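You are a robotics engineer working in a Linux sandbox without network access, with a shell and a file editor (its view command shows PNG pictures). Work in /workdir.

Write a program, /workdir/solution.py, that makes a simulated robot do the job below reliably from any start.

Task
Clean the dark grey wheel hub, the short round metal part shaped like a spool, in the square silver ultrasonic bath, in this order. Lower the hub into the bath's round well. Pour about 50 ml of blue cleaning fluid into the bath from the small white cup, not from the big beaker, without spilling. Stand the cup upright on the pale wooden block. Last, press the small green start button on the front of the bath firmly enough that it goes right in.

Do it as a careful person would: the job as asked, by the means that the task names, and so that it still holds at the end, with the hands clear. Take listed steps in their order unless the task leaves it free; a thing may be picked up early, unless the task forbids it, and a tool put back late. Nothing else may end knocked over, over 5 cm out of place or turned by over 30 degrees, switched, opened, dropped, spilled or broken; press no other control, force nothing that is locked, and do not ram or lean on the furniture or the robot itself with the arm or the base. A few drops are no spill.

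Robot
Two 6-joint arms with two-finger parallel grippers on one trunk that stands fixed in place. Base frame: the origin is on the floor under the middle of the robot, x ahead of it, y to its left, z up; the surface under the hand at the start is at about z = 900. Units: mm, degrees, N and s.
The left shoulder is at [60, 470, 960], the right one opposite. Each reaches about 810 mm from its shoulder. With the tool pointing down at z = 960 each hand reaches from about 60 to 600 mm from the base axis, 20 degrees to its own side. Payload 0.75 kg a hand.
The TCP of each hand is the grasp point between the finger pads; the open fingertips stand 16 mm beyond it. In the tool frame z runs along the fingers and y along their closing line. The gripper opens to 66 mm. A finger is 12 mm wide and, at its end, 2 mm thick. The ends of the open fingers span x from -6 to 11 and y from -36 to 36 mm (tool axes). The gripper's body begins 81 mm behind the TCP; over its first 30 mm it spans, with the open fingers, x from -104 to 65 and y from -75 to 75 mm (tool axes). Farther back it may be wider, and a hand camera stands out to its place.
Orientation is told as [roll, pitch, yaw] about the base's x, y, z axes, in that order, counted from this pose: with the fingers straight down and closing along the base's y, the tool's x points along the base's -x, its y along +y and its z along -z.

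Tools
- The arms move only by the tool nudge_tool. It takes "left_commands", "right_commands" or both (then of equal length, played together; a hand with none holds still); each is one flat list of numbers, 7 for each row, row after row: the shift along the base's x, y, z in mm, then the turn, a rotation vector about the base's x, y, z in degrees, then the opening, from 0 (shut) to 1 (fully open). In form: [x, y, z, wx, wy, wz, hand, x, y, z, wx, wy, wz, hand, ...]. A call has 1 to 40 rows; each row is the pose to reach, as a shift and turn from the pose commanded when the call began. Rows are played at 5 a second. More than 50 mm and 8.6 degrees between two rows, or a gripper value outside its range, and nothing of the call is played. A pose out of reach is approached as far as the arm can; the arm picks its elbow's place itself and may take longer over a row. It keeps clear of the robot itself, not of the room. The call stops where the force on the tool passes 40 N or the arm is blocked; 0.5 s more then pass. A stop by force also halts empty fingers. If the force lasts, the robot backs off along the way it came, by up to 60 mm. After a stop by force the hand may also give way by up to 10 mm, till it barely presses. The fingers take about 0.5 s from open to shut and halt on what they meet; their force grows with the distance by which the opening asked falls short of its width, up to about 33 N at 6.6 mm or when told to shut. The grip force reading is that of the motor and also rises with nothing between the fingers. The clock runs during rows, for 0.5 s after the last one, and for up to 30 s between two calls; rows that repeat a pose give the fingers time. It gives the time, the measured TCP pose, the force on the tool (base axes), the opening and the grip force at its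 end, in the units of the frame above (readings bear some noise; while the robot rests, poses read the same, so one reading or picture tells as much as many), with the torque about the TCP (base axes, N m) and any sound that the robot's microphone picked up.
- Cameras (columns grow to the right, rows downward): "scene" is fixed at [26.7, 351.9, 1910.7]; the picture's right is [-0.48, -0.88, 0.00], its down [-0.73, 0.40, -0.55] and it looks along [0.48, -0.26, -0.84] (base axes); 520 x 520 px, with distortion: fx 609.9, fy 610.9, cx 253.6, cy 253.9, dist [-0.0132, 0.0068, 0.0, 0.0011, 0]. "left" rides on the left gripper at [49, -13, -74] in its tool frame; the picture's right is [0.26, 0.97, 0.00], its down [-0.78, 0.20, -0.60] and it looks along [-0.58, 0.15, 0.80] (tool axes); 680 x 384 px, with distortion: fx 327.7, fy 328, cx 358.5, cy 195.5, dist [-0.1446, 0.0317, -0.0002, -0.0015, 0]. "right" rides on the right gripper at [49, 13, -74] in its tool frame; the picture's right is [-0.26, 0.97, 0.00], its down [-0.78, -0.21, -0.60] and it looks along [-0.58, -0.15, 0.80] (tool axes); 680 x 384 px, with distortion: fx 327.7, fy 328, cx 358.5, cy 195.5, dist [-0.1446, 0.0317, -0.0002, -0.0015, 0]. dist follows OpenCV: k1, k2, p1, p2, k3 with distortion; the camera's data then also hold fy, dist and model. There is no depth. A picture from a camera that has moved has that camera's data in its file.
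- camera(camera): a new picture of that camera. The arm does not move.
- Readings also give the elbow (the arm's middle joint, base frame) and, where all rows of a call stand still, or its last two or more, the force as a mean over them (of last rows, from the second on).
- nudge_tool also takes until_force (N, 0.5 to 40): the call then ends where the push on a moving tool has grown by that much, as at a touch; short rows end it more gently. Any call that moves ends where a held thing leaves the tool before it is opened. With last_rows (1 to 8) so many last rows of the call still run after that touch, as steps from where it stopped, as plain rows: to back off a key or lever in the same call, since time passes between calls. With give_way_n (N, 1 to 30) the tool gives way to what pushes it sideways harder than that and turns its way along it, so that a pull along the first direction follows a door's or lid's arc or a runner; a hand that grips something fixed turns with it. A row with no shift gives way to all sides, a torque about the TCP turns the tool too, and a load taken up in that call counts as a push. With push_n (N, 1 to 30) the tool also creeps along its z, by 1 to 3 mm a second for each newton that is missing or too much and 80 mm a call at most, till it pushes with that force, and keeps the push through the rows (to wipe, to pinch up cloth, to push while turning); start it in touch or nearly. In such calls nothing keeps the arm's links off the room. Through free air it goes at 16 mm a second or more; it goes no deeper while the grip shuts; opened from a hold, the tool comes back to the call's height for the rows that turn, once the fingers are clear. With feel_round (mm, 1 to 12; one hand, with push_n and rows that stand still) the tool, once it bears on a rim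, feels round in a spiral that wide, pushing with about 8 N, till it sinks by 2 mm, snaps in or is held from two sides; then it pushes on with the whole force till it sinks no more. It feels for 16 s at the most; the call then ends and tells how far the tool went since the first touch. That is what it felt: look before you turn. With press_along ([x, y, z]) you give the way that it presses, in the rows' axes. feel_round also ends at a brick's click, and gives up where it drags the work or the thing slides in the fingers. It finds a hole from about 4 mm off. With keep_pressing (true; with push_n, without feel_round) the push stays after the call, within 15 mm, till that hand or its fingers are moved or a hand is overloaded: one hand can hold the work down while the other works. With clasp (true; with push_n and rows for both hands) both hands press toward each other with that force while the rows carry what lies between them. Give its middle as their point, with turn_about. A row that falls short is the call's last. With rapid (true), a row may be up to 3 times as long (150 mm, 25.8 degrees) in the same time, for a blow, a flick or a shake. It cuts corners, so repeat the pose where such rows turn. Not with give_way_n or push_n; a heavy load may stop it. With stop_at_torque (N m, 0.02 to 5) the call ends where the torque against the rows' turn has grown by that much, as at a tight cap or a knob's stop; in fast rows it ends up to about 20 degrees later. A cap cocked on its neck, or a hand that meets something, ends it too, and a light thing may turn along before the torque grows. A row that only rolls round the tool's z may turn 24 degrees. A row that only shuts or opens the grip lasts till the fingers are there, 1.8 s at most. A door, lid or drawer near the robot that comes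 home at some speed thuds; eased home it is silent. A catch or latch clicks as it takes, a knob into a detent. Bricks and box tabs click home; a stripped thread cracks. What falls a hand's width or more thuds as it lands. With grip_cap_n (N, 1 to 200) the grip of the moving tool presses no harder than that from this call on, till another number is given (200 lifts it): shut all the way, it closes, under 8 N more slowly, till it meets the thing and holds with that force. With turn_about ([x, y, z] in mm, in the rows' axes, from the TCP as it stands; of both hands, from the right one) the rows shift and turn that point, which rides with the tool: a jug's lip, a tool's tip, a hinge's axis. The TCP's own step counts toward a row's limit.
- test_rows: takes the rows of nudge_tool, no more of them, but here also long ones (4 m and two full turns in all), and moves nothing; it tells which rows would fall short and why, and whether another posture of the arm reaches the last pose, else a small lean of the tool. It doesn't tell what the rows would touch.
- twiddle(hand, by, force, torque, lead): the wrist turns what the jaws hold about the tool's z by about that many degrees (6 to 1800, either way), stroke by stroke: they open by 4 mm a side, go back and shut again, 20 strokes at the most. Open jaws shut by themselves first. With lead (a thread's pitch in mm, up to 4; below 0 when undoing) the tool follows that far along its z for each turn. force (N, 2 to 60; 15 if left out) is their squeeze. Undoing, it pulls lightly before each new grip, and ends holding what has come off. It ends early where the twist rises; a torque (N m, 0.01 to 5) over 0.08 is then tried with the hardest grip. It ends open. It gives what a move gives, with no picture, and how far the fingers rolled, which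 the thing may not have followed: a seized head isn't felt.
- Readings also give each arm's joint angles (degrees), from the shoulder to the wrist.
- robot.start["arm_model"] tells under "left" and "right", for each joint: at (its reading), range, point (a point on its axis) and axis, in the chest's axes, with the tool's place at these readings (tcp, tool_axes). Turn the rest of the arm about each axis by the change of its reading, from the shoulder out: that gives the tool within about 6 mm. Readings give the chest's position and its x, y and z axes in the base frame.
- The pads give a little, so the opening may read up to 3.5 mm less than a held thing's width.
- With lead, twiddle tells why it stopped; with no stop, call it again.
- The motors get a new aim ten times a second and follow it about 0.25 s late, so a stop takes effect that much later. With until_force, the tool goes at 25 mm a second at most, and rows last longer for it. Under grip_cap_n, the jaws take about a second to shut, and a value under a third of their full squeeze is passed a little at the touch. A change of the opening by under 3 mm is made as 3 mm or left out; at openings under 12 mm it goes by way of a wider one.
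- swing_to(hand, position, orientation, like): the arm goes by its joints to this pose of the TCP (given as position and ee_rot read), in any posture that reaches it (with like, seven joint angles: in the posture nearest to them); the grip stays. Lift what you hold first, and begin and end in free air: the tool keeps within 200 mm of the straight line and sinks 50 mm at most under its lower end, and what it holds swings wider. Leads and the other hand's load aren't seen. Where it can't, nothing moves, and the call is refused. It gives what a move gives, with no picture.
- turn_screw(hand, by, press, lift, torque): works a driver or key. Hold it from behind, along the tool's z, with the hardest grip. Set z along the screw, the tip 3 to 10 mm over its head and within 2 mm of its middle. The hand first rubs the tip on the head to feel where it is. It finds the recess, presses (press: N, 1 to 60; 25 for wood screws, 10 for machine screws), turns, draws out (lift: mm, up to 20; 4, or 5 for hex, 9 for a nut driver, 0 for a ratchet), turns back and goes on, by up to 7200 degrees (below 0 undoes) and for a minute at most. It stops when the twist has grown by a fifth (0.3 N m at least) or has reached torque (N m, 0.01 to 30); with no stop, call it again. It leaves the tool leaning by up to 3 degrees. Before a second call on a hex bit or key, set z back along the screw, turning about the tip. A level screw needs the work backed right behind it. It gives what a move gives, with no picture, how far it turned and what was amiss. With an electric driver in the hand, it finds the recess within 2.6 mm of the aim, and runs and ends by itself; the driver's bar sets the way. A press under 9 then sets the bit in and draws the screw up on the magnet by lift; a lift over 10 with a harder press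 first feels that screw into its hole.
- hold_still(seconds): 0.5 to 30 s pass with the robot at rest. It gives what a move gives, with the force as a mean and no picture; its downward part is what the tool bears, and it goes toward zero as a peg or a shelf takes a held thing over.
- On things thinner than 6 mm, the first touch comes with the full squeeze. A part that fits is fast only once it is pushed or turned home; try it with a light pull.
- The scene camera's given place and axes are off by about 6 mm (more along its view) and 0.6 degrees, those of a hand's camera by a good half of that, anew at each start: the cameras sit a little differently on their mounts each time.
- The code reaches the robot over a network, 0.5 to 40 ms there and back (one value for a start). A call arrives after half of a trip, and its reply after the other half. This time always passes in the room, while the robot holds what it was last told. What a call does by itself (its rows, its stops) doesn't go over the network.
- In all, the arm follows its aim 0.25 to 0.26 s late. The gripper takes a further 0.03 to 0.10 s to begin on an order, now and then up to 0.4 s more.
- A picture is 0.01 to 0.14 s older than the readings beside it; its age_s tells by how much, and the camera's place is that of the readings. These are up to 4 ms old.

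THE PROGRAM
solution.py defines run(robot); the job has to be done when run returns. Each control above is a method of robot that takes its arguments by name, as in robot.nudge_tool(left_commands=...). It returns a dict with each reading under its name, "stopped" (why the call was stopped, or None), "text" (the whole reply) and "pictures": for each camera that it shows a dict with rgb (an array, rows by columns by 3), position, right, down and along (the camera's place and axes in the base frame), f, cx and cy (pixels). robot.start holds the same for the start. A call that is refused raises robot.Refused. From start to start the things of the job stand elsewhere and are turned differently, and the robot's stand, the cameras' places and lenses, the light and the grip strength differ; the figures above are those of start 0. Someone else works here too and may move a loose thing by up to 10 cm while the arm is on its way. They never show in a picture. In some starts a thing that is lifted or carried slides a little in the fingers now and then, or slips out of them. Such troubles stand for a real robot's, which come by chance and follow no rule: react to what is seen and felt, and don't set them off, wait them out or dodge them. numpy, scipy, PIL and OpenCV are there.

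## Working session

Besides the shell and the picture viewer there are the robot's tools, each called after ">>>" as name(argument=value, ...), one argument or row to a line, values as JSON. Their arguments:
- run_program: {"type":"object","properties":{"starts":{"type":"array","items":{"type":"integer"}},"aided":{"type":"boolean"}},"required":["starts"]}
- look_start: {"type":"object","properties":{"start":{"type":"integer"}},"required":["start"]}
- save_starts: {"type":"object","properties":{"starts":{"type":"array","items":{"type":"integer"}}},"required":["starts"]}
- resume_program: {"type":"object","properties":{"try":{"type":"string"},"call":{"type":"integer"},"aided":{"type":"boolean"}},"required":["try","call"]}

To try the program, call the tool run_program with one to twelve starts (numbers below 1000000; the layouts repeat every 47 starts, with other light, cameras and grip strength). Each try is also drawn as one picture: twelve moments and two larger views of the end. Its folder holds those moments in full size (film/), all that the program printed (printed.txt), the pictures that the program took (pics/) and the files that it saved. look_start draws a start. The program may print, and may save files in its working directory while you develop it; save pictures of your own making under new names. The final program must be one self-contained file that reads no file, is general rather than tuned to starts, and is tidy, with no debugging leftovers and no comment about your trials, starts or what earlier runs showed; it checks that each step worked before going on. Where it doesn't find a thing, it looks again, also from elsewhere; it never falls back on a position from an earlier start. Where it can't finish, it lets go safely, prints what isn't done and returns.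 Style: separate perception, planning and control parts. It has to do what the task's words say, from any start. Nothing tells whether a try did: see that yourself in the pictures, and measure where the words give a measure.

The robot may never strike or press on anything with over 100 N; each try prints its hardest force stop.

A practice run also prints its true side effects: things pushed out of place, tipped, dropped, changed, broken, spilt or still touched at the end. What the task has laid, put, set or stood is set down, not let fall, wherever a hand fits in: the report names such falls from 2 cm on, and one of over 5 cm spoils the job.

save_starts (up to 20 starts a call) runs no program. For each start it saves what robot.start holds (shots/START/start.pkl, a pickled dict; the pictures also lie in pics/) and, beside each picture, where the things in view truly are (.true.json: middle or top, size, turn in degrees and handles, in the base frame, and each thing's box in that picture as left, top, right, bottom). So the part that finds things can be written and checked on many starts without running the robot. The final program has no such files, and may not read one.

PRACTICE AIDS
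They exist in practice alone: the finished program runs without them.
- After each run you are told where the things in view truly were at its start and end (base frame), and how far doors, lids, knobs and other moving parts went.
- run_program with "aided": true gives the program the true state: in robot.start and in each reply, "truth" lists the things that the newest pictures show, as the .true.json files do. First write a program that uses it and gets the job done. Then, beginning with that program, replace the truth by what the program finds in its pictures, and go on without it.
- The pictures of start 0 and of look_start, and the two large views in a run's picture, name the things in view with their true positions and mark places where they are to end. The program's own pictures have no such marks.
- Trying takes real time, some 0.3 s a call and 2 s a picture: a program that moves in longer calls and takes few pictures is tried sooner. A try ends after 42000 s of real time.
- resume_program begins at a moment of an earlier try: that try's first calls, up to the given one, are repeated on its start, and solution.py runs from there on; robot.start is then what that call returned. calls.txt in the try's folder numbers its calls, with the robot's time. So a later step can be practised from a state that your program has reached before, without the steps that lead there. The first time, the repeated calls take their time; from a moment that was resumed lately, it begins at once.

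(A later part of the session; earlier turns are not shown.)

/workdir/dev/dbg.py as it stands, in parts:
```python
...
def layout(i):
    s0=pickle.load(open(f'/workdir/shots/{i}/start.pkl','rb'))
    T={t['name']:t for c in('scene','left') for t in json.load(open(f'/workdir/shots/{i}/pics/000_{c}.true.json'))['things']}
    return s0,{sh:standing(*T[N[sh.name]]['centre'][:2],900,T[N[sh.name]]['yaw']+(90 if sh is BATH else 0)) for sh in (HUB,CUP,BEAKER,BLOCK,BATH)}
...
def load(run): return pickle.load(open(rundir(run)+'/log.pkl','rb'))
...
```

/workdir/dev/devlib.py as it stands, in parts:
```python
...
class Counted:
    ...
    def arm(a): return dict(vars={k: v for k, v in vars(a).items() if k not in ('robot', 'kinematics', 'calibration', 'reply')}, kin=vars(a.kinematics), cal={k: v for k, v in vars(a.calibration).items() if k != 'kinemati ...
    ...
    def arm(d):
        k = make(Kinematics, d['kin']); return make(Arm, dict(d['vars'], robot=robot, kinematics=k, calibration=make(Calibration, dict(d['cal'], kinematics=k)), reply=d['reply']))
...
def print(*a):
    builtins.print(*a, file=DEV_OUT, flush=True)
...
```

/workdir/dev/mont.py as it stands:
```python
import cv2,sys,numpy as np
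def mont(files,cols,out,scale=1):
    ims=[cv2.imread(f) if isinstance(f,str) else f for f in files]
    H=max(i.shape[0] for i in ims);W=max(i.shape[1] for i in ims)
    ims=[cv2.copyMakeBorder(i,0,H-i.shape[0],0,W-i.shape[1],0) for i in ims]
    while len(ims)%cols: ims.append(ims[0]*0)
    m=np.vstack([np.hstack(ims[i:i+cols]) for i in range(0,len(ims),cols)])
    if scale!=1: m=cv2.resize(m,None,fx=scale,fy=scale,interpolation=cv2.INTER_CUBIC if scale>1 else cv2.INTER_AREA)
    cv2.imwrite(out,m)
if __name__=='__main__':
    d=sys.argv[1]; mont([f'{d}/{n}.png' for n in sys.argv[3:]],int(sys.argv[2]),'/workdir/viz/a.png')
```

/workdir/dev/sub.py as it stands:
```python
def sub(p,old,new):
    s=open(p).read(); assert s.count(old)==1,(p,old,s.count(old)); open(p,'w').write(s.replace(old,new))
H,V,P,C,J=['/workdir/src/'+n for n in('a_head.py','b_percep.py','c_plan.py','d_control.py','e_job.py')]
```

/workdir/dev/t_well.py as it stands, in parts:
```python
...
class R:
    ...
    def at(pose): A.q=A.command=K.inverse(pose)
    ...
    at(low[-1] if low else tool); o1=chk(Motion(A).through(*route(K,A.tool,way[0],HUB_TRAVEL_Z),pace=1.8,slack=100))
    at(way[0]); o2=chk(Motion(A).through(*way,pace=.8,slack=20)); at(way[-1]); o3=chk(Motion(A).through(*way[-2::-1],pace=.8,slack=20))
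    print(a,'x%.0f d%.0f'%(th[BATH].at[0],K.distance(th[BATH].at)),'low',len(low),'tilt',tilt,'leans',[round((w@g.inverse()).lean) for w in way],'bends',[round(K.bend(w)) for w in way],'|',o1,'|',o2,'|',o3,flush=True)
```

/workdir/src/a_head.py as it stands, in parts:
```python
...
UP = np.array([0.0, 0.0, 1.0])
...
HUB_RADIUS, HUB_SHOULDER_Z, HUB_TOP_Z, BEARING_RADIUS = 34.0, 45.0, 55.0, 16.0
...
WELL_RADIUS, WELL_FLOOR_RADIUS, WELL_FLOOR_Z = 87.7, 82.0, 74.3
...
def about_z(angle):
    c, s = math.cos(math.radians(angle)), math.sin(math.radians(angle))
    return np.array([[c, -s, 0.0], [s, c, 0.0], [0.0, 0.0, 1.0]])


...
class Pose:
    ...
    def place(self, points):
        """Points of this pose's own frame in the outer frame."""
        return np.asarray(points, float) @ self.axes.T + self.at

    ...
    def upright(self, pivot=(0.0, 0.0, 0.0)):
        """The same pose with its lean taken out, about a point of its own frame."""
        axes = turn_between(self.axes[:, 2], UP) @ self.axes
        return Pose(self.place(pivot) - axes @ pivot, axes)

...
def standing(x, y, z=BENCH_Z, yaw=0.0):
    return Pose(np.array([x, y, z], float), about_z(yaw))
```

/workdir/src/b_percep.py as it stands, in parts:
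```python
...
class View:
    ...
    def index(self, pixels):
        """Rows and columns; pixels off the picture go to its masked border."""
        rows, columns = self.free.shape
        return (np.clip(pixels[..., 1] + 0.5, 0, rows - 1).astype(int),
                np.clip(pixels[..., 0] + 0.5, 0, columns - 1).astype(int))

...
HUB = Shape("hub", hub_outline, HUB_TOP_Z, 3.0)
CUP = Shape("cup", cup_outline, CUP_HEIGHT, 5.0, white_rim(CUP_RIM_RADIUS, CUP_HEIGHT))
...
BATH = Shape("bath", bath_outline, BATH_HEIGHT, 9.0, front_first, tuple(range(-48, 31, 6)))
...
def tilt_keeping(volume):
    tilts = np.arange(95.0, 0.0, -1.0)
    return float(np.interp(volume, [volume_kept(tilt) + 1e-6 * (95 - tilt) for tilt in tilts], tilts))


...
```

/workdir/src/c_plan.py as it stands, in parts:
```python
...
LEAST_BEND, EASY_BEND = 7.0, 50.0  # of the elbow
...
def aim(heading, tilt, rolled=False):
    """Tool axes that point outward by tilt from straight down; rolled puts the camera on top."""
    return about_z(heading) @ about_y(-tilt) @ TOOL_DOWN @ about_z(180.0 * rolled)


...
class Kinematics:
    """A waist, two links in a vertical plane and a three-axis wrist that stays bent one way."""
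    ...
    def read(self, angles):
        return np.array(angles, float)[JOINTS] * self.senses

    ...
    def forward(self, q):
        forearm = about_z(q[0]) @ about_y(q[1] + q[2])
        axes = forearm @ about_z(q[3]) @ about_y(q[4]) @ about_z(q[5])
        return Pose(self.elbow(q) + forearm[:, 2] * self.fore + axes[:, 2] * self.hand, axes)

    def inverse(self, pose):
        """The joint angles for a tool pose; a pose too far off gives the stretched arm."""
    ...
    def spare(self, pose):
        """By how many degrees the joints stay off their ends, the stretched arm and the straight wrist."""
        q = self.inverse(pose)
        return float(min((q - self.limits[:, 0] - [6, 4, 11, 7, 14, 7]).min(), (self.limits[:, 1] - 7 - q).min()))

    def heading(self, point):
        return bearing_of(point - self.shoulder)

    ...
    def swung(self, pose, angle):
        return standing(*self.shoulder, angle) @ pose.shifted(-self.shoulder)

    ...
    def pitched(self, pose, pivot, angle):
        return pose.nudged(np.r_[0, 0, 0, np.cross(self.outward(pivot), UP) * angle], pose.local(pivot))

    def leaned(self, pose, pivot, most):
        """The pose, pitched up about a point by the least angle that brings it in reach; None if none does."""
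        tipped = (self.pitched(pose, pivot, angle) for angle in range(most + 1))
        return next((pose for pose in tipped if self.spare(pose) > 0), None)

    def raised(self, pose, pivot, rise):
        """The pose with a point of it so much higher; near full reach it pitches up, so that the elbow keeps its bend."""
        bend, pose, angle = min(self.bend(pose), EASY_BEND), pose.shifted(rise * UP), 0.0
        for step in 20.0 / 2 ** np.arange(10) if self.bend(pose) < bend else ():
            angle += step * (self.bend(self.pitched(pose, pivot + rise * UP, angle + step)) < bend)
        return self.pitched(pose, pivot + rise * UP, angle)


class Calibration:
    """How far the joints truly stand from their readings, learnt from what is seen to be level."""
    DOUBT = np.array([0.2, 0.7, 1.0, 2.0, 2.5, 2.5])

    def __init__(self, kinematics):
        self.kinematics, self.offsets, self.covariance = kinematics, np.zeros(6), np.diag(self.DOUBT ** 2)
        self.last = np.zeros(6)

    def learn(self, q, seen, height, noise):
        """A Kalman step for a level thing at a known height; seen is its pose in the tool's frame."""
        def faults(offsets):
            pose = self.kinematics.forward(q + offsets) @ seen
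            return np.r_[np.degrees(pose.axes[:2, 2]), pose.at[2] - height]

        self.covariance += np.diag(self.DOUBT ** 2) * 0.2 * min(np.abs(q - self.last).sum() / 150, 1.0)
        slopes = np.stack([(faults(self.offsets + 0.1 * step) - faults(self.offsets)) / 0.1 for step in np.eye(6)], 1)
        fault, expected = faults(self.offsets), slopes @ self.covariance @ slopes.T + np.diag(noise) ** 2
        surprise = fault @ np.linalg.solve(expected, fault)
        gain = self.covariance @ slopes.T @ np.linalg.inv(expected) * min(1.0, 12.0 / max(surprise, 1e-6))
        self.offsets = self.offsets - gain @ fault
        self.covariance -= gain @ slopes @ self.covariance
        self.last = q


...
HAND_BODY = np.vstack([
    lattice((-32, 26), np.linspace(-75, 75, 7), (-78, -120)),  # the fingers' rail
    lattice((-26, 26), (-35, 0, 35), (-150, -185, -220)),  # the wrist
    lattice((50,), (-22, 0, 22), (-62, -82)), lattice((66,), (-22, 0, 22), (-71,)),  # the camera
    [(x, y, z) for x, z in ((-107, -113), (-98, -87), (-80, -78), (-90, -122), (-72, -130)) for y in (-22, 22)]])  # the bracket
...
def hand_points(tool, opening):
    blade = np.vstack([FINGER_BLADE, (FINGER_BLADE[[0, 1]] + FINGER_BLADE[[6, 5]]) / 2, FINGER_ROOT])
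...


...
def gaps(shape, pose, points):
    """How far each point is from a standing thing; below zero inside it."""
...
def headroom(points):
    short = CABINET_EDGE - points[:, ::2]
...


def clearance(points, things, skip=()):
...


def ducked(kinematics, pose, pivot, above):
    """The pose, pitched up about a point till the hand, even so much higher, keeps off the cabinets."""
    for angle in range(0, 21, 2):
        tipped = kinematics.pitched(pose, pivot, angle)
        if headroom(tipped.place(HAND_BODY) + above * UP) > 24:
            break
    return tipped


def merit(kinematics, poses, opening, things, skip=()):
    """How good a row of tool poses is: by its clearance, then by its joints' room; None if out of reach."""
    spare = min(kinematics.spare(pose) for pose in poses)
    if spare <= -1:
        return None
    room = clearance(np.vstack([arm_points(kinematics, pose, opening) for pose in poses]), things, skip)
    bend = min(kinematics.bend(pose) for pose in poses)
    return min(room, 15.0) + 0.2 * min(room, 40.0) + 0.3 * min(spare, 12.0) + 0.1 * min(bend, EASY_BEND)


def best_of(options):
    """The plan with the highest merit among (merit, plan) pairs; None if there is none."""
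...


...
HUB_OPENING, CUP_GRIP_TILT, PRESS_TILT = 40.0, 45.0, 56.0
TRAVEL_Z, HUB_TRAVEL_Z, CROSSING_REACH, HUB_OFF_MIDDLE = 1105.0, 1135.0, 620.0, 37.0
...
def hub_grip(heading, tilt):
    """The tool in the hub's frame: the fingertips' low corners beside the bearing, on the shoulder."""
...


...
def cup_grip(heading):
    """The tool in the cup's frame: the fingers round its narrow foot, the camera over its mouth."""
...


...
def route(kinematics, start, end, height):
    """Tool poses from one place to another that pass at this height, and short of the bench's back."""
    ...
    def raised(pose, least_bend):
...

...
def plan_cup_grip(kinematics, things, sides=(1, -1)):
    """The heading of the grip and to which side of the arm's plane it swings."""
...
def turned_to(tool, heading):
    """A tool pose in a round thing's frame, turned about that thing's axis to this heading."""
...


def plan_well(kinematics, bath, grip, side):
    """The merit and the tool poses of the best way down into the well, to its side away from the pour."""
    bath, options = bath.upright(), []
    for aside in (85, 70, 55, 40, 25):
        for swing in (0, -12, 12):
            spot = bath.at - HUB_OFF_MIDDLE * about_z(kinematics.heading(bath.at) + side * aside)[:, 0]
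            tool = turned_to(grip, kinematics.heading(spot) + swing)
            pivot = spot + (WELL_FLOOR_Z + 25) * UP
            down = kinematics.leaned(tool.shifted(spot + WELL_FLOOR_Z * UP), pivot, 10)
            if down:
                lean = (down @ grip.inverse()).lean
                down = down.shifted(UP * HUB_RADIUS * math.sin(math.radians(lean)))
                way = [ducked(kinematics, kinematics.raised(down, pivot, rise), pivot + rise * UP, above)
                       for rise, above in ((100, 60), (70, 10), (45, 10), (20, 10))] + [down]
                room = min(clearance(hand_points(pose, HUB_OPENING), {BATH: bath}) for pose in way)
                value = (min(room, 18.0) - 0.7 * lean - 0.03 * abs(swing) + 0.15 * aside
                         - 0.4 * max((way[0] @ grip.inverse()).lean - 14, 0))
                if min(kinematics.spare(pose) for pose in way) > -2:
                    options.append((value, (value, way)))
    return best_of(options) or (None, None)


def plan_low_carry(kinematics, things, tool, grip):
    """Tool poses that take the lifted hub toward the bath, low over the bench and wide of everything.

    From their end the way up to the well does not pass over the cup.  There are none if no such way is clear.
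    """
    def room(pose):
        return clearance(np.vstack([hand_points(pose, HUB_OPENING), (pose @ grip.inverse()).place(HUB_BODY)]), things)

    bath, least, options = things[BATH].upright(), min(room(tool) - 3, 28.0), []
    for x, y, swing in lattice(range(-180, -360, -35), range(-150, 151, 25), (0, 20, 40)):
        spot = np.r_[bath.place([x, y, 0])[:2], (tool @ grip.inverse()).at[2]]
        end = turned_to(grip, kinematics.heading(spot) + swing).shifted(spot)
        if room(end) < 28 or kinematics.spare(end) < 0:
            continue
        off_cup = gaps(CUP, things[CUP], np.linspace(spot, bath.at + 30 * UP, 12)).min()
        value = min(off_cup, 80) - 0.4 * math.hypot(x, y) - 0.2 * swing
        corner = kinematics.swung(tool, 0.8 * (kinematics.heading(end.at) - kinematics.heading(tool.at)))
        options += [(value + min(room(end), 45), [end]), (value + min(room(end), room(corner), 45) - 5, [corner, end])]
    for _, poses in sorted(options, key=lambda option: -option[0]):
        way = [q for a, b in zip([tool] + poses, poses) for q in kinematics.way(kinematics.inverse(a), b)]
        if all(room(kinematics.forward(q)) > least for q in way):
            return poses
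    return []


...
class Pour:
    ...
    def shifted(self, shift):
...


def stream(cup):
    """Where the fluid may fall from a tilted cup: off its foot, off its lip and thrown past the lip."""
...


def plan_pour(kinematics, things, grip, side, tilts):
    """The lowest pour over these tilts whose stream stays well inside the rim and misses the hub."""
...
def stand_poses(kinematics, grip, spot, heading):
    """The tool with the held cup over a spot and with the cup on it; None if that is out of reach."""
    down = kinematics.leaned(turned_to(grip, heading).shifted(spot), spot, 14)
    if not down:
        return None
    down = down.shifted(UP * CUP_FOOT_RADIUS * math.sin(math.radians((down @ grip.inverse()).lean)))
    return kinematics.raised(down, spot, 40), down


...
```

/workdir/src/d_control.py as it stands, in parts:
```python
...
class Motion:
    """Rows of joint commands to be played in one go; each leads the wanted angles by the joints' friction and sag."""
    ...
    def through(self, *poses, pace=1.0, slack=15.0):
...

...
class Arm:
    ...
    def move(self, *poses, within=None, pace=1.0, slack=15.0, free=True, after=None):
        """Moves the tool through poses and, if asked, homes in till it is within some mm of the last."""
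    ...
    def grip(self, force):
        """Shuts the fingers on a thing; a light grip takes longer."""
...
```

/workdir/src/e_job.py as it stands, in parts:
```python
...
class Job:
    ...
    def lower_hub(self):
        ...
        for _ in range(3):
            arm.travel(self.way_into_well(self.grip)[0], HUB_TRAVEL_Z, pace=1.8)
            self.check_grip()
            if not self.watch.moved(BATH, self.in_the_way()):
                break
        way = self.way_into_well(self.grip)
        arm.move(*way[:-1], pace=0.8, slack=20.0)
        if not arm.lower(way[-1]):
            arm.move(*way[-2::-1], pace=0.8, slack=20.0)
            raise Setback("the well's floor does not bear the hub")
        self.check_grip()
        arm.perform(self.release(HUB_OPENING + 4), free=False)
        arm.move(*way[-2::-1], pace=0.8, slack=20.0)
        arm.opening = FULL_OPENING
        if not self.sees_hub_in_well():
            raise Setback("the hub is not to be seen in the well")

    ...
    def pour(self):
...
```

View /workdir/viz/a.png

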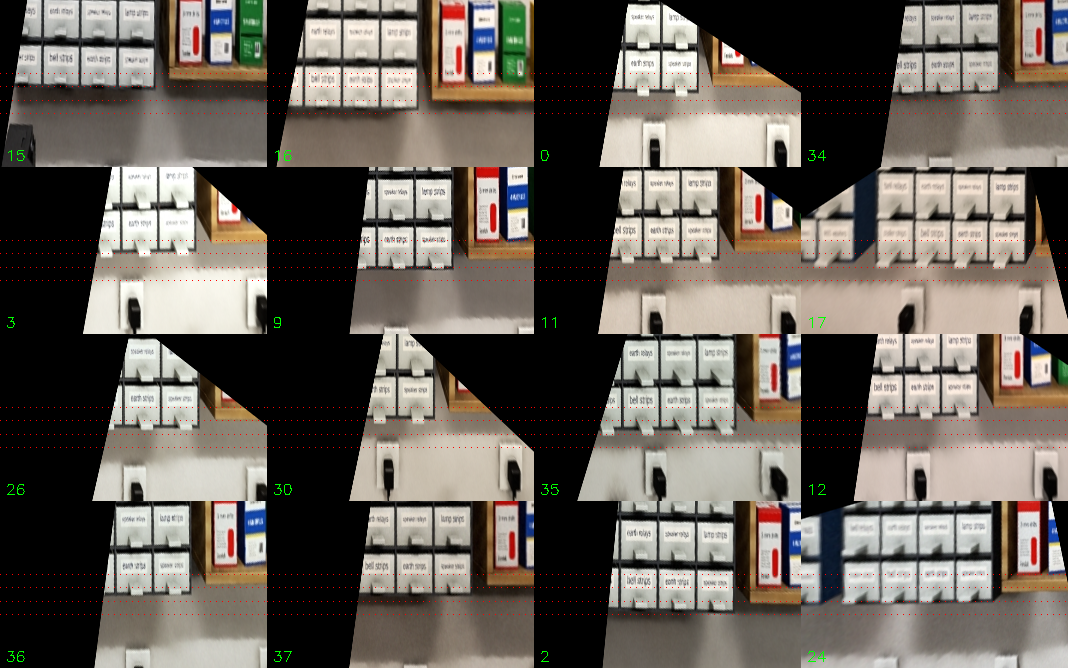

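```bash
cd /workdir && cat dev/mvs.py; python3 dev/mvs.py 22.15 34 42 | cut -c1-260; python3 - <<'E'
exec(open('/workdir/dev/dbg.py').read())
L=load('22.15')
print([ (k,type(v).__name__) for k,v in [e for e in L if e['kind']!='pic'][3].items()])
E
```

```text
# mvs.py run t0 t1
exec(open('/workdir/dev/dbg.py').read())
s0=pickle.load(open('/workdir/shots/0/start.pkl','rb')); K=Kinematics(s0,'left')
for e in load(sys.argv[1]):
    if e['kind']=='move' and e['side']=='left' and float(sys.argv[2])<=e['reply']['t']<=float(sys.argv[3]):
        r=e['reply']; T=K.forward(e['q']+e['offsets']); C=K.forward(e['cmd'][-1]+e['offsets'])
        print(r['t'],len(e['cmd']),'at',T.at.round(0),'cmd-at',(C.at-T.at).round(0),'q',e['q'].round(0),'lead',(e['cmd'][-1]-e['q']).round(1),'F',r.get('left_force'),'w',r['left_width'],(r['stopped'] or '')[:22],r.get('heard') or '')
34.5 21 at [526. 299. 989.] cmd-at [ 7. -2. 12.] q [-20.   7. 102.  -2.  32.   0.] lead [-0.  -0.1 -1.5  0.5  0.  -0.4] F [-14.3, 4.2, -7.2] w 31.2  
39.0 29 at [ 673.  304. 1157.] cmd-at [ 34.   6. -16.] q [-16.  32.  37.   0.  61.  -4.] lead [  1.5   9.8 -13.6  -0.8   1.9   2.6] F [5.6, -5.5, 9.2] w 31.2 stopped in row 20 (lef 
40.1 1 at [ 671.  302. 1157.] cmd-at [ 0.  3. 17.] q [-16.  32.  37.   1.  61.  -5.] lead [ 0.2 -0.6 -1.3  0.3 -0.3  0.6] F [22.3, -7.2, 15.1] w 31.2 stopped (left hand): t 
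[('kind', 'str'), ('side', 'str'), ('cmd', 'ndarray'), ('q', 'ndarray'), ('sag', 'ndarray'), ('friction', 'ndarray'), ('offsets', 'ndarray'), ('opening', 'float'), ('reply', 'dict')]
```

```bash
cd /workdir && python3 - <<'E'
exec(open('/workdir/dev/dbg.py').read())
s0=pickle.load(open('/workdir/shots/0/start.pkl','rb')); K=Kinematics(s0,'left'); print(K.upper,K.fore,K.hand,K.crank)
for run in ('22.15','22.16','22.17','21.11','21.12','18.0','17.2'):
    print(run)
    for e in load(run):
        if e['kind']=='move' and e['side']=='left':
            o=[]
            for c in e['cmd']:
                p=K.forward(c-e['sag']+e['offsets']).place(HAND_BODY); hi=p[p[:,2]>1283]
                o.append((hi[:,0].max() if len(hi) else 0,p[:,2][p[:,0]>640].max() if (p[:,0]>640).any() else 0))
            o=np.array(o)
            if o[:,0].max()>645: print('  t',e['reply']['t'],(e['reply']['stopped'] or '')[:20],' '.join('%d:%.0f/%.0f'%(k+1,*r) for k,r in enumerate(o) if r[0]>645)[:230])
E
```

```text
305.88027069427017 300.00623326857726 199.70445663529895 11.221929538577225
22.15
  t 39.0 stopped in row 20 (l 8:648/1287 9:654/1314 15:648/1327 16:669/1326 17:676/1299 21:688/1314 22:675/1343 23:665/1361 24:665/1361 25:665/1361 26:686/1330 27:693/1300
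  t 40.1 stopped (left hand): 1:681/1313
  t 47.9  1:668/1333 2:653/1328
  t 103.4  9:654/1286 10:668/1286 11:666/1321 12:657/1341 13:649/1333 17:658/1345 18:674/1321 19:677/1296
  t 106.2  1:677/1300 2:677/1300 3:677/1300
  t 117.2  19:684/1283 20:681/1290 21:681/1290 22:681/1290 23:679/1293 24:679/1293
  t 121.8  1:685/1308 2:670/1329 3:654/1349 7:654/1335 8:658/1320 9:646/1300
22.16
  t 45.9  14:652/1300 15:663/1284 16:663/1284 17:663/1284 18:660/1315 19:652/1334 20:652/1334 21:652/1334 22:662/1303 23:674/1284 24:674/1284 25:674/1284 26:673/1312 27:660/1337 28:651/1352 29:651/1352 30:651/1352 31:669/1326 32:676/1300 33
  t 49.0  1:680/1297 2:680/1300
  t 56.3  12:685/1285 13:679/1300 14:679/1300
  t 63.9  1:683/1313 2:667/1337 3:655/1351 4:655/1351 5:655/1351 6:668/1326 7:664/1303 8:668/1287 9:668/1287 10:668/1287 11:666/1310 12:650/1303 13:646/1287 14:646/1287 15:646/1287
22.17
  t 42.5  21:655/1314 22:648/1310 23:648/1310 24:648/1310 25:652/1301 29:665/1312 30:653/1315 34:662/1325 35:664/1298
  t 45.5  1:664/1300 2:674/1307 3:674/1307 4:674/1307 5:663/1288
  t 51.9  12:662/1284 13:659/1290 14:659/1290 15:659/1290 16:657/1294 17:657/1294
  t 56.5  1:653/1306 2:659/1321 3:649/1313 8:646/1320 9:654/1325 10:655/1301
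21.11
  t 39.0  17:649/1288 18:653/1295 19:648/1312
  t 43.9  1:660/1321 2:663/1295 6:674/1313 7:667/1332 8:667/1332 9:667/1332 10:672/1298 14:685/1310 15:674/1335 16:666/1350 17:666/1350 18:666/1350 19:684/1319 20:685/1294
  t 46.8  1:679/1304 2:679/1304 3:679/1304 4:687/1289
  t 52.6  6:687/1286 7:687/1286 8:687/1286 9:681/1300 10:681/1300
  t 58.0  1:692/1313 2:684/1332 3:671/1352 4:659/1364 5:652/1349 6:652/1349 7:652/1349 8:670/1336 9:670/1297 10:650/1285 14:649/1289 15:651/1298 16:648/1303 17:645/1310 18:645/1310 19:645/1310
21.12
  t 37.6  22:645/1293 23:648/1296 27:657/1315 32:655/1333 33:663/1302
  t 43.7  1:664/1302 2:672/1309 3:672/1309 4:672/1309 5:669/1291 6:671/1286 7:671/1286 8:671/1286 9:662/1305 10:670/1311 11:670/1311 12:670/1311 13:665/1294 14:667/1289 15:667/1289 16:667/1289 17:659/1306 18:659/1306 19:659/1306 20:668/1284
  t 49.2  6:666/1287 7:666/1287 8:666/1287 9:664/1292 10:658/1306 11:658/1306
  t 53.2  1:661/1313
18.0
  t 37.4  18:656/1284 19:667/1284 20:672/1314 21:667/1331 22:661/1348 23:661/1348 24:661/1348 25:678/1321 26:679/1296 30:692/1310 31:682/1337 32:669/1363 33:660/1378 34:660/1378 35:660/1378 36:679/1351 37:697/1324 38:699/1297
  t 40.3  1:710/1307 2:710/1307 3:710/1307
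  t 45.8  6:703/1290 7:703/1290 8:703/1290 9:704/1288 10:699/1300 11:699/1300
  t 52.0  1:706/1317 2:695/1336 3:681/1359 4:669/1376 5:661/1386 6:661/1386 7:661/1386 8:680/1354 9:694/1325 10:692/1293 14:683/1297 15:686/1307 16:673/1316 17:665/1321 18:665/1321 19:665/1321 20:670/1290 21:647/1295
  t 99.5  13:667/1288 14:667/1288 15:667/1288
  t 111.1  8:653/1294 9:673/1293 10:673/1293
17.2
  t 61.3  1:646/1286
```

```bash
cd /workdir && cp -r src old/src7 && python3 - <<'E'
exec(open('dev/sub.py').read())
s=open(P).read()
a=s.index('    def raised(self, pose, pivot, rise):'); b=s.index('class Calibration:')
s=s[:a]+'''    def carried(self, pose, pivot, shift):
        """The pose with a point of it shifted; near full reach it pitches about that point, so that the elbow keeps its bend."""
        bend, pose, pivot, angle = min(self.bend(pose), EASY_BEND), pose.shifted(shift), pivot + shift, -25.0
        if bend == EASY_BEND <= self.bend(pose):
            return pose
        for step in 30.0 / 2 ** np.arange(11):
            angle += step * (self.bend(self.pitched(pose, pivot, angle + step)) < bend)
        return self.pitched(pose, pivot, angle)


'''+s[b:]
a=s.index('def ducked('); b=s.index('def merit(')
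s=s[:a]+s[b:]
a=s.index('def plan_well('); b=s.index('def plan_low_carry(')
s=s[:a]+'''def way_down(kinematics, bath, down, pivot):
    """Tool poses down into the well: in over its middle, or as much nearer as the cabinets above it demand."""
    outward, way = kinematics.outward(pivot), []
    sideways = np.cross(UP, outward)
    for rise, share, most_back in ((100, 1.0, 90), (90, 1.0, 40), (65, 0.8, 36), (42, 0.4, 25), (20, 0.0, 0)):
        shift, back = rise * UP + share * sideways * (sideways @ (bath.at - pivot)), outward @ (bath.at - pivot)
        while back < most_back and headroom(kinematics.carried(down, pivot, shift).place(HAND_BODY)) < 30:
            shift, back = shift - 4 * outward, back + 4
        way.append(kinematics.carried(down, pivot, shift))
    return way + [down]


def plan_well(kinematics, bath, grip, side):
    """The merit and the tool poses of the best way down into the well, to its side away from the pour."""
    bath, options = bath.upright(), []
    for aside, swing in itertools.product((85, 70, 55, 40, 25), (0, -12, 12)):
        spot = bath.at - HUB_OFF_MIDDLE * about_z(kinematics.heading(bath.at) + side * aside)[:, 0]
        tool = turned_to(grip, kinematics.heading(spot) + swing)
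        pivot = spot + (WELL_FLOOR_Z + 25) * UP
        down = kinematics.leaned(tool.shifted(spot + WELL_FLOOR_Z * UP), pivot, 10)
        if down:
            lean = (down @ grip.inverse()).lean
            way = way_down(kinematics, bath, down.shifted(UP * HUB_RADIUS * math.sin(math.radians(lean))), pivot)
            room = min(clearance(hand_points(pose, HUB_OPENING), {BATH: bath}) for pose in way)
            value = min(room, 18.0) - 0.7 * lean - 0.03 * abs(swing) + 0.15 * aside
            if min(kinematics.spare(pose) for pose in way) > -2:
                options.append((value, (value, way)))
    return best_of(options) or (None, None)


'''+s[b:]
s=s.replace("return kinematics.raised(down, spot, 40), down","return kinematics.carried(down, spot, 40 * UP), down")
open(P,'w').write(s)
E
grep -n "raised(" src/*.py dev/t_*.py; time python3 dev/t_well.py 0 3 9 11 15 16 17 26 30 34 4 6 1 14 36; cat dev/t_plan.py
```

```text
src/c_plan.py:297:    def raised(pose, least_bend):
src/c_plan.py:305:    return [raised(start, bends[0]), raised(end, bends[1]), end]
0 x729 d700 low 1 tilt 40 leans [2, 7, 5, 5, 2, 0] bends [27, 27, 27, 27, 27, 27] | n17 head 25 hand 43 load 26 z1220 | n14 head 11 hand 0 load 11 z1137 | n14 head 8 hand 8 load 14 z1147
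3 x699 d696 low 0 tilt 35 leans [1, 7, 5, 8, 6, 4] bends [16, 16, 16, 16, 16, 16] | n31 head 31 hand 55 load 26 z1208 | n13 head 15 hand 1 load 13 z1140 | n13 head 13 hand 11 load 14 z1149
9 x651 d657 low 1 tilt 30 leans [11, 11, 6, 7, 4, 2] bends [16, 16, 16, 16, 16, 17] | n27 head 31 hand 29 load 21 z1210 | n8 head 27 hand 4 load 13 z1138 | n11 head 26 hand 15 load 14 z1142
11 x704 d696 low 1 tilt 35 leans [1, 7, 5, 8, 6, 4] bends [16, 16, 16, 16, 16, 16] | n25 head 31 hand 52 load 24 z1213 | n14 head 12 hand 1 load 13 z1140 | n14 head 9 hand 11 load 13 z1150
15 x721 d692 low 2 tilt 40 leans [5, 4, 1, 5, 2, 0] bends [20, 20, 20, 20, 20, 20] | n24 head 24 hand 52 load 22 z1204 | n14 head 7 hand 0 load 11 z1137 | n14 head 5 hand 7 load 14 z1147
16 x707 d670 low 1 tilt 40 leans [8, 2, 1, 4, 2, 0] bends [30, 30, 30, 30, 30, 30] | n17 head 28 hand 39 load 25 z1204 | n12 head 12 hand -3 load 11 z1137 | n15 head 9 hand 7 load 14 z1147
17 x686 d710 low 1 tilt 40 leans [6, 8, 4, 4, 2, 0] bends [14, 14, 14, 14, 14, 14] | n27 head 31 hand 29 load 21 z1227 | n11 head 28 hand -3 load 12 z1136 | n11 head 27 hand 7 load 14 z1142
26 x710 d716 low 1 tilt 40 leans [3, 6, 4, 7, 5, 3] bends [10, 9, 10, 10, 10, 10] | n34 head 30 hand 40 load 23 z1212 | n14 head 14 hand -1 load 11 z1139 | n14 head 11 hand 7 load 13 z1148
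30 x700 d708 low 1 tilt 40 leans [0, 5, 3, 4, 2, 0] bends [16, 16, 16, 16, 16, 16] | n25 head 31 hand 54 load 24 z1208 | n10 head 21 hand -0 load 8 z1137 | n13 head 18 hand 8 load 13 z1146
34 x716 d709 low 0 tilt 40 leans [3, 6, 3, 7, 5, 3] bends [14, 14, 14, 14, 14, 14] | n33 head 24 hand 67 load 24 z1224 | n11 head 12 hand -3 load 10 z1139 | n14 head 10 hand 8 load 14 z1149
4 x618 d644 low 1 tilt 30 leans [12, 11, 8, 5, 2, 0] bends [22, 22, 22, 22, 22, 22] | n25 head 50 hand 43 load 26 z1204 | n8 head 50 hand 5 load 13 z1136 | n11 head 50 hand 15 load 14 z1145
6 x629 d709 low 1 tilt 40 leans [11, 10, 7, 4, 2, 0] bends [15, 15, 15, 15, 15, 15] | n26 head 71 hand 48 load 20 z1221 | n8 head 71 hand -3 load 12 z1135 | n8 head 66 hand 7 load 14 z1145
1 x583 d569 low 2 tilt 25 leans [14, 12, 9, 5, 2, 0] bends [50, 50, 50, 50, 50, 50] | n10 head 80 hand 36 load 24 z1133 | n8 head 73 hand 10 load 13 z1136 | n8 head 73 hand 18 load 14 z1146
14 x559 d596 low 1 tilt 25 leans [13, 12, 8, 5, 2, 0] bends [38, 38, 38, 38, 38, 38] | n14 head 102 hand 44 load 24 z1164 | n8 head 102 hand 9 load 13 z1136 | n8 head 103 hand 18 load 14 z1145
36 x678 d702 low 1 tilt 40 leans [4, 6, 7, 4, 2, 0] bends [13, 13, 13, 13, 13, 13] | n26 head 32 hand 59 load 22 z1215 | n9 head 28 hand -3 load 13 z1137 | n12 head 27 hand 8 load 14 z1143
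exec(open('/workdir/dev/dbg.py').read())
class R:
    def __init__(s,st): s.start=st
for i in map(int,sys.argv[1:]):
    s0,th=layout(i); A=Arm(R(s0),'left'); K=A.kinematics; A.false_forces=[41]*9; t0=time.time(); th[BATH]=th[BATH].shifted(2.5*th[BATH].axes[:,0])
    def at(pose): A.q=A.command=K.inverse(pose)
    side=plan_cup_grip(K,th)[1]
    tilt=plan_hub_tilt(K,th[BATH],side); g=hub_grip(0,tilt); val,way=plan_well(K,th[BATH],g,side); hub=way[-1]@g.inverse()
    at(way[0]); m=Motion(A).through(*way[1:],pace=.8,slack=20)
    o=f'{i:2d} side {side:2d} tilt {tilt} b{K.bend(way[-1]):.0f} ln{hub.lean:.0f}-{(way[0]@g.inverse()).lean:.0f} room {min(gaps(BATH,th[BATH],hand_points(q,HUB_OPENING)).min() for q in way):.0f} {len(m.rows)}'
    th[HUB]=hub.upright(); del th[CUP]; g=cup_grip(0)
    V=60 if i%2 else 95; first,last=tilt_keeping(V),tilt_keeping(V-55.5)
    p=plan_pour(K,th,g,side,[first-16,first-3,(first+last)/2,last+1]); t1=time.time(); en=plan_ending(K,th,g,side); t2=time.time()
    if p is None or en is None: print(o,'pour',p is not None,'stand',en is not None); continue
    over,down=stand_poses(K,g,en.spot,en.heading); th[CUP]=standing(*en.spot); up=before_pour(K,p)
    at(p.tool(first-16)); m=Motion(A).relax().roll(p.tool(last),35).hold(3); n0=len(m.rows)
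    w=route(K,p.tool(first-16),over,1105); m.through(w[0],pace=3,slack=100).through(*w[1:],pace=3,slack=100)
    def chk(m,body=None,skip=()):
        P=[K.forward(r[:6]) for r in m.rows]; c=min(clearance(arm_points(K,q,60),th,skip) for q in P)
        if body is not None: c=min(c,min(clearance((q@g.inverse()).place(body),th,skip) for q in P))
        return '%d c%.0f z%.0f'%(len(P),c,max(q.at[2] for q in P))
    o+=f' | T{180-p.level.lean:.0f} b{K.bend(p.level):.0f} roll {n0} {chk(m,CUP_BODY,[CUP])}'; N1=len(m.rows)
    at(over); m=Motion(A).through(down.shifted(-5*UP),pace=1,slack=25); o+=f' | {th[BLOCK].local(en.spot)[:2].round(0)} b{K.bend(down):.0f} ln{(down@g.inverse()).lean:.0f}-{(over@g.inverse()).lean:.0f} {len(m.rows)}'; N1+=len(m.rows)
    at(down); m=Motion(A).relax().fingers(66,1).through(withdrawn(K,down),pace=1.5,slack=30); n0=len(m.rows); ready=before_button(th[BATH],en.press)
    m.through(*route(K,m.tool,ready,1075),pace=3,slack=100); N1+=len(m.rows); m.rows=m.rows[n0:]
    o+=f' | {n0}+{chk(m)} h{bearing_of(en.press[:,2])-bearing_of(th[BATH].axes[:,0]):.0f}/{180-ready.lean:.0f} | {N1/5:.1f}s cpu {t2-t1:.1f}'
    print(o,flush=True)
real	0m21.764s
user	0m21.907s
sys	0m0.040s
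```

```bash
cd /workdir && python3 - <<'E'
exec(open('dev/sub.py').read())
sub(P,"(90, 1.0, 40), (65, 0.8, 36), (42, 0.4, 25)","(84, 1.0, 38), (62, 0.8, 32), (42, 0.4, 22)")
sub('/workdir/dev/t_plan.py',"    at(over); m=","    at(K.swung(A.home,-30)); at(Pose(np.array([450,100,1105.]),aim(-20*side*0+K.heading(np.array([450,100,0.]))+20*side,45,True))); m2=Motion(A).through(*route(K,A.tool,up,1105),pace=.9,slack=100).through(p.tool(first-16),pace=.5,slack=35); o+=' head %.0f %.0f'%tuple(min(headroom(K.forward(r[:6]).place(HAND_BODY)) for r in mm.rows) for mm in (m2,m))\n    at(over); m=")
E
(python3 dev/t_well.py 0 15 16 34 35 15+20 &  python3 dev/t_plan.py 0 15 16 34 & python3 dev/t_plan.py 35 26 6 17; wait); nproc
```

```text
0 x729 d700 low 1 tilt 40 leans [5, 3, 1, 4, 2, 0] bends [15, 15, 15, 15, 15, 15] | n25 head 11 hand 43 load 21 z1208 | n11 head 2 hand -3 load 12 z1137 | n14 head -3 hand 8 load 14 z1147
35 side -1 tilt 40 b15 ln0-8 room 7 15 | T50 b17 roll 14 46 c12 z1193 head 34 17 | [0. 0.] b22 ln0-3 3 | 9+24 c18 z1162 h44/56 | 16.4s cpu 0.6
 0 side -1 tilt 40 b15 ln0-5 room 8 14 | T55 b17 roll 12 41 c11 z1153 head 11 16 | [0. 0.] b83 ln0-0 3 | 6+14 c42 z1084 h22/56 | 12.8s cpu 0.5
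15 x721 d692 low 2 tilt 40 leans [8, 1, 0, 4, 2, 0] bends [13, 13, 13, 13, 13, 13] | n27 head 14 hand 52 load 21 z1225 | n15 head 0 hand -0 load 10 z1137 | n15 head -2 hand 7 load 14 z1147
26 side -1 tilt 40 b10 ln3-3 room 7 14 | T55 b17 roll 12 40 c12 z1157 head 27 22 | [0. 0.] b64 ln0-0 3 | 6+15 c37 z1079 h30/56 | 12.8s cpu 0.6
15 side -1 tilt 40 b13 ln0-8 room 7 15 | T55 b22 roll 13 34 c6 z1169 head 14 6 | [0. 0.] b81 ln0-0 3 | 6+18 c41 z1084 h12/56 | 12.2s cpu 0.4
16 x707 d670 low 1 tilt 40 leans [8, 1, 0, 4, 2, 0] bends [30, 30, 30, 30, 30, 30] | n17 head 28 hand 39 load 25 z1204 | n11 head 13 hand -0 load 9 z1137 | n15 head 9 hand 7 load 14 z1147
 6 side -1 tilt 40 b15 ln0-11 room 7 10 | T60 b16 roll 11 54 c17 z1166 head 65 65 | [-32.  -7.] b12 ln6-9 3 | 6+36 c37 z1147 h0/56 | 19.8s cpu 0.1
34 x716 d709 low 0 tilt 40 leans [3, 6, 4, 7, 5, 3] bends [14, 14, 14, 14, 14, 14] | n33 head 24 hand 67 load 24 z1224 | n11 head 11 hand -3 load 13 z1139 | n14 head 9 hand 8 load 14 z1149
17 side -1 tilt 40 b14 ln0-6 room 7 11 | T60 b15 roll 13 42 c15 z1169 head 35 32 | [0. 0.] b75 ln0-0 3 | 6+15 c41 z1072 h0/56 | 13.2s cpu 0.4
16 side  1 tilt 40 b30 ln0-8 room 7 15 | T45 b22 roll 12 31 c11 z1172 head 59 17 | [0. 0.] b86 ln0-0 3 | 6+21 c43 z1084 h12/56 | 12.2s cpu 0.3
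35 x703 d691 low 1 tilt 40 leans [8, 1, 0, 4, 2, 0] bends [14, 15, 15, 15, 15, 15] | n32 head 29 hand 48 load 20 z1211 | n15 head 12 hand -0 load 9 z1137 | n15 head 8 hand 7 load 14 z1147
15+20 x741 d711 low 2 tilt 40 leans [4, 5, 3, 4, 2, 0] bends [12, 12, 12, 12, 12, 12] | n33 head 5 hand 58 load 22 z1196 | n14 head -5 hand -2 load 11 z1137 | n14 head -7 hand 8 load 14 z1147
34 side  1 tilt 40 b14 ln3-3 room 8 14 | T55 b17 roll 12 39 c9 z1153 head 49 23 | [0. 0.] b54 ln0-0 3 | 6+22 c37 z1085 h30/56 | 14.0s cpu 0.3
2
```

```bash
cd /workdir && python3 - <<'E'
exec(open('/workdir/dev/dbg.py').read())
for i in (15,34,35,16):
    s0,th=layout(i); K=Kinematics(s0,'left'); th[BATH]=bath=th[BATH].shifted(2.5*th[BATH].axes[:,0]); side=plan_cup_grip(K,th)[1]; del th[CUP]
    for aside in (85,70,55,40,25):
      for swing in (0,-12,12)[:1]:
        grip=hub_grip(0,40)
        spot = bath.at - HUB_OFF_MIDDLE * about_z(K.heading(bath.at) + side * aside)[:, 0]
        tool = turned_to(grip, K.heading(spot) + swing); pivot = spot + (WELL_FLOOR_Z + 25) * UP
        down = K.leaned(tool.shifted(spot + WELL_FLOOR_Z * UP), pivot, 10)
        if not down: continue
        lean=(down@grip.inverse()).lean
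        way = way_down(K, bath, down.shifted(UP * HUB_RADIUS * math.sin(math.radians(lean))), pivot)
        th[HUB]=standing(*spot[:2],974.3); g=cup_grip(0); o=''
        for V in (60,95):
            first,last=tilt_keeping(V),tilt_keeping(V-55.5); T=[first-16,first-3,(first+last)/2,last+1]
            p=plan_pour(K,th,g,side,T); falls=np.array([stream(p.tool(t)@g.inverse()) for t in T[1:]])
            o+=' in %.0f off %.0f T%.0f'%(WELL_RADIUS-np.linalg.norm(falls-bath.at[:2],axis=2).max(),np.linalg.norm(falls[:,1:]-spot[:2],axis=2).min()-34,180-p.level.lean)
        print(i,side,aside,swing,'bend %.0f'%K.bend(down),'head',[round(headroom(w.place(HAND_BODY))) for w in way],'lean',[round(180-w.lean-40) for w in way],o)
E
```

```text
15 -1 85 0 bend 13 head [15, 4, 26, 46, 68, 87] lean [-8, 1, 0, 4, 2, 0]  in 34 off 22 T55 in 36 off 25 T50
15 -1 70 0 bend 24 head [20, 4, 26, 46, 68, 88] lean [-5, 4, 2, 4, 2, 0]  in 34 off 19 T55 in 36 off 24 T50
15 -1 55 0 bend 30 head [24, 6, 26, 46, 68, 88] lean [-3, 5, 3, 4, 2, 0]  in 34 off 15 T55 in 37 off 25 T55
15 -1 40 0 bend 35 head [27, 11, 26, 46, 68, 88] lean [-2, 7, 5, 5, 2, 0]  in 31 off 22 T60 in 37 off 22 T55
15 -1 25 0 bend 38 head [30, 15, 27, 46, 68, 88] lean [-1, 8, 7, 5, 2, 0]  in 31 off 21 T60 in 37 off 19 T55
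34 1 85 0 bend 13 head [19, 2, 23, 45, 66, 85] lean [-4, 5, 3, 8, 6, 4]  in 36 off 20 T55 in 36 off 25 T55
34 1 70 0 bend 14 head [20, 4, 25, 45, 67, 86] lean [-3, 5, 3, 6, 4, 2]  in 35 off 20 T60 in 36 off 21 T55
34 1 55 0 bend 15 head [21, 5, 26, 46, 68, 88] lean [-4, 5, 3, 4, 2, 0]  in 35 off 17 T60 in 35 off 24 T60
34 1 40 0 bend 23 head [24, 9, 26, 46, 68, 88] lean [-2, 7, 5, 4, 2, 0]  in 35 off 13 T60 in 35 off 20 T60
34 1 25 0 bend 27 head [28, 14, 27, 46, 68, 88] lean [-1, 8, 7, 4, 2, 0]  in 35 off 8 T60 in 35 off 15 T60
35 -1 85 0 bend 15 head [30, 9, 26, 46, 68, 88] lean [-8, 1, 0, 4, 2, 0]  in 36 off 20 T50 in 36 off 25 T50
35 -1 70 0 bend 24 head [31, 14, 26, 46, 68, 88] lean [-4, 4, 2, 4, 2, 0]  in 34 off 19 T55 in 37 off 27 T55
35 -1 55 0 bend 31 head [31, 21, 27, 46, 68, 88] lean [0, 5, 3, 4, 2, 0]  in 34 off 15 T55 in 37 off 25 T55
35 -1 40 0 bend 35 head [30, 25, 29, 46, 68, 88] lean [4, 7, 5, 5, 2, 0]  in 31 off 22 T60 in 37 off 22 T55
35 -1 25 0 bend 38 head [31, 29, 32, 47, 68, 88] lean [7, 8, 7, 5, 2, 0]  in 31 off 21 T60 in 37 off 19 T55
16 1 85 0 bend 32 head [27, 6, 26, 46, 68, 88] lean [-7, 1, 0, 5, 2, 0]  in 36 off 20 T50 in 35 off 25 T45
16 1 70 0 bend 38 head [30, 12, 26, 46, 68, 88] lean [-4, 4, 2, 5, 2, 0]  in 31 off 24 T55 in 35 off 27 T50
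16 1 55 0 bend 42 head [31, 19, 27, 46, 68, 88] lean [0, 6, 4, 5, 2, 0]  in 31 off 22 T55 in 35 off 25 T50
16 1 40 0 bend 46 head [31, 24, 30, 47, 68, 88] lean [4, 7, 5, 5, 2, 0]  in 31 off 20 T55 in 35 off 26 T50
16 1 25 0 bend 48 head [31, 29, 32, 48, 68, 88] lean [7, 8, 7, 5, 2, 0]  in 31 off 19 T55 in 35 off 25 T50
```

```bash
cd /workdir && python3 - <<'E'
exec(open('dev/sub.py').read())
sub(P,"""            room = min(clearance(hand_points(pose, HUB_OPENING), {BATH: bath}) for pose in way)
            value = min(room, 18.0) - 0.7 * lean - 0.03 * abs(swing) + 0.15 * aside
""","""            hand = np.vstack([hand_points(pose, HUB_OPENING) for pose in way])
            value = (min(gaps(BATH, bath, hand).min(), 18.0) + min(headroom(hand), 25.0) + 0.15 * min(kinematics.bend(down), 30.0)
                     + 0.15 * aside - 0.7 * lean - 0.03 * abs(swing))
""")
sub(J,"""        arm.move(*way[-2::-1], pace=0.8, slack=20.0)
        arm.opening""","""        arm.move(*way[-2:1:-1], way[0], pace=0.8, slack=20.0)
        arm.opening""")
sub('/workdir/dev/t_well.py',"through(*way[-2::-1]","through(*way[-2:1:-1],way[0]")
sub('/workdir/dev/t_plan.py',"    at(over); m=","    if len(sys.argv)==2:\n        for r in m2.rows+m.rows:\n            T=K.forward(r[:6]); Hh=T.place(HAND_BODY); k=np.argmin([headroom(h[None]) for h in Hh]); headroom(Hh)<30 and print(r.round(0),T.at.round(0),HAND_BODY[k],Hh[k].round(0))\n    at(over); m=")
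E
(python3 dev/t_well.py 0 15 16 34 35 15+20 6 9 &  python3 dev/t_plan.py 15; wait)
```

```text
0 x729 d700 low 1 tilt 40 leans [1, 8, 7, 5, 2, 0] bends [31, 31, 31, 31, 31, 31] | n15 head 28 hand 43 load 27 z1199 | n13 head 14 hand -2 load 9 z1137 | n13 head 13 hand 8 load 10 z1147
[ -10.   32.   39.  -21.   61. -152.   66.] [ 679.  301. 1157.] [ 66. -22. -71.] [ 677.  324. 1254.]
[ -10.   32.   39.  -21.   61. -152.   66.] [ 679.  301. 1157.] [ 66. -22. -71.] [ 677.  324. 1254.]
[ -10.   32.   39.  -21.   61. -152.   66.] [ 679.  301. 1157.] [ 66. -22. -71.] [ 677.  324. 1254.]
[ -10.   38.   29.  -20.   65. -153.   66.] [ 691.  298. 1157.] [ 66. -22. -71.] [ 689.  321. 1253.]
[ -10.   38.   25.  -19.   68. -155.   66.] [ 684.  299. 1173.] [ 66. -22. -71.] [ 681.  322. 1270.]
[ -10.   38.   23.  -19.   70. -156.   66.] [ 678.  300. 1183.] [ 66. -22. -71.] [ 676.  323. 1279.]
[ -10.   38.   23.  -19.   70. -156.   66.] [ 678.  300. 1183.] [ 66. -22. -71.] [ 676.  323. 1279.]
[ -10.   38.   23.  -19.   70. -156.   66.] [ 678.  300. 1183.] [ 66. -22. -71.] [ 676.  323. 1279.]
[ -10.   40.   24.  -20.   69. -155.   66.] [ 688.  297. 1161.] [ 66. -22. -71.] [ 687.  320. 1258.]
[ -21.   43.   26.   25.   55. -104.   66.] [ 728.  291. 1148.] [ -32.  -75. -120.] [ 662.  303. 1277.]
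[ -21.   41.   26.   24.   57. -104.   66.] [ 719.  294. 1164.] [-32. -75. -78.] [ 690.  309. 1272.]
[ -21.   41.   26.   24.   57. -104.   66.] [ 719.  294. 1164.] [-32. -75. -78.] [ 690.  309. 1272.]
[ -21.   41.   26.   24.   57. -104.   66.] [ 719.  294. 1164.] [-32. -75. -78.] [ 690.  309. 1272.]
[ -21.   42.   30.   26.   54. -107.   66.] [ 728.  291. 1135.] [ -32.  -75. -120.] [ 665.  304. 1264.]
[ -21.   36.   39.   27.   50. -116.   66.] [ 715.  294. 1146.] [-32. -75. -78.] [ 684.  320. 1252.]
[ -21.   36.   39.   27.   50. -116.   66.] [ 715.  294. 1146.] [-32. -75. -78.] [ 684.  320. 1252.]
[ -21.   36.   39.   27.   50. -116.   66.] [ 715.  294. 1146.] [-32. -75. -78.] [ 684.  320. 1252.]
15 side -1 tilt 40 b36 ln0-1 room 8 13 | T60 b15 roll 13 41 c8 z1164 head 4 8 | [0. 0.] b81 ln0-0 3 | 6+18 c41 z1084 h12/56 | 13.6s cpu 0.3
15 x721 d692 low 2 tilt 40 leans [1, 8, 7, 5, 2, 0] bends [36, 36, 36, 36, 36, 36] | n14 head 32 hand 52 load 27 z1178 | n12 head 21 hand -2 load 10 z1137 | n12 head 20 hand 8 load 12 z1147
16 x707 d670 low 1 tilt 40 leans [5, 7, 7, 5, 2, 0] bends [44, 44, 44, 44, 44, 44] | n9 head 31 hand 39 load 26 z1133 | n9 head 26 hand 4 load 13 z1136 | n8 head 28 hand 8 load 12 z1146
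34 x716 d709 low 0 tilt 40 leans [1, 7, 7, 4, 2, 0] bends [24, 24, 24, 24, 24, 24] | n30 head 31 hand 67 load 23 z1199 | n14 head 19 hand -3 load 10 z1137 | n13 head 19 hand 8 load 11 z1147
35 x703 d691 low 1 tilt 40 leans [3, 6, 4, 5, 2, 0] bends [28, 28, 28, 28, 28, 28] | n23 head 32 hand 48 load 26 z1217 | n11 head 26 hand -2 load 12 z1137 | n11 head 23 hand 8 load 13 z1146
15+20 x741 d711 low 2 tilt 40 leans [4, 5, 3, 4, 2, 0] bends [12, 12, 12, 12, 12, 12] | n33 head 5 hand 58 load 22 z1196 | n14 head -5 hand -2 load 11 z1137 | n13 head -5 hand 8 load 11 z1147
6 x629 d709 low 1 tilt 40 leans [11, 9, 7, 4, 2, 0] bends [15, 15, 15, 15, 15, 15] | n26 head 71 hand 48 load 20 z1221 | n8 head 71 hand -3 load 12 z1135 | n11 head 66 hand 7 load 14 z1146
9 x651 d657 low 1 tilt 35 leans [12, 10, 7, 5, 2, 0] bends [27, 27, 27, 27, 27, 27] | n19 head 31 hand 30 load 25 z1216 | n11 head 31 hand 1 load 13 z1136 | n10 head 29 hand 12 load 14 z1140
```

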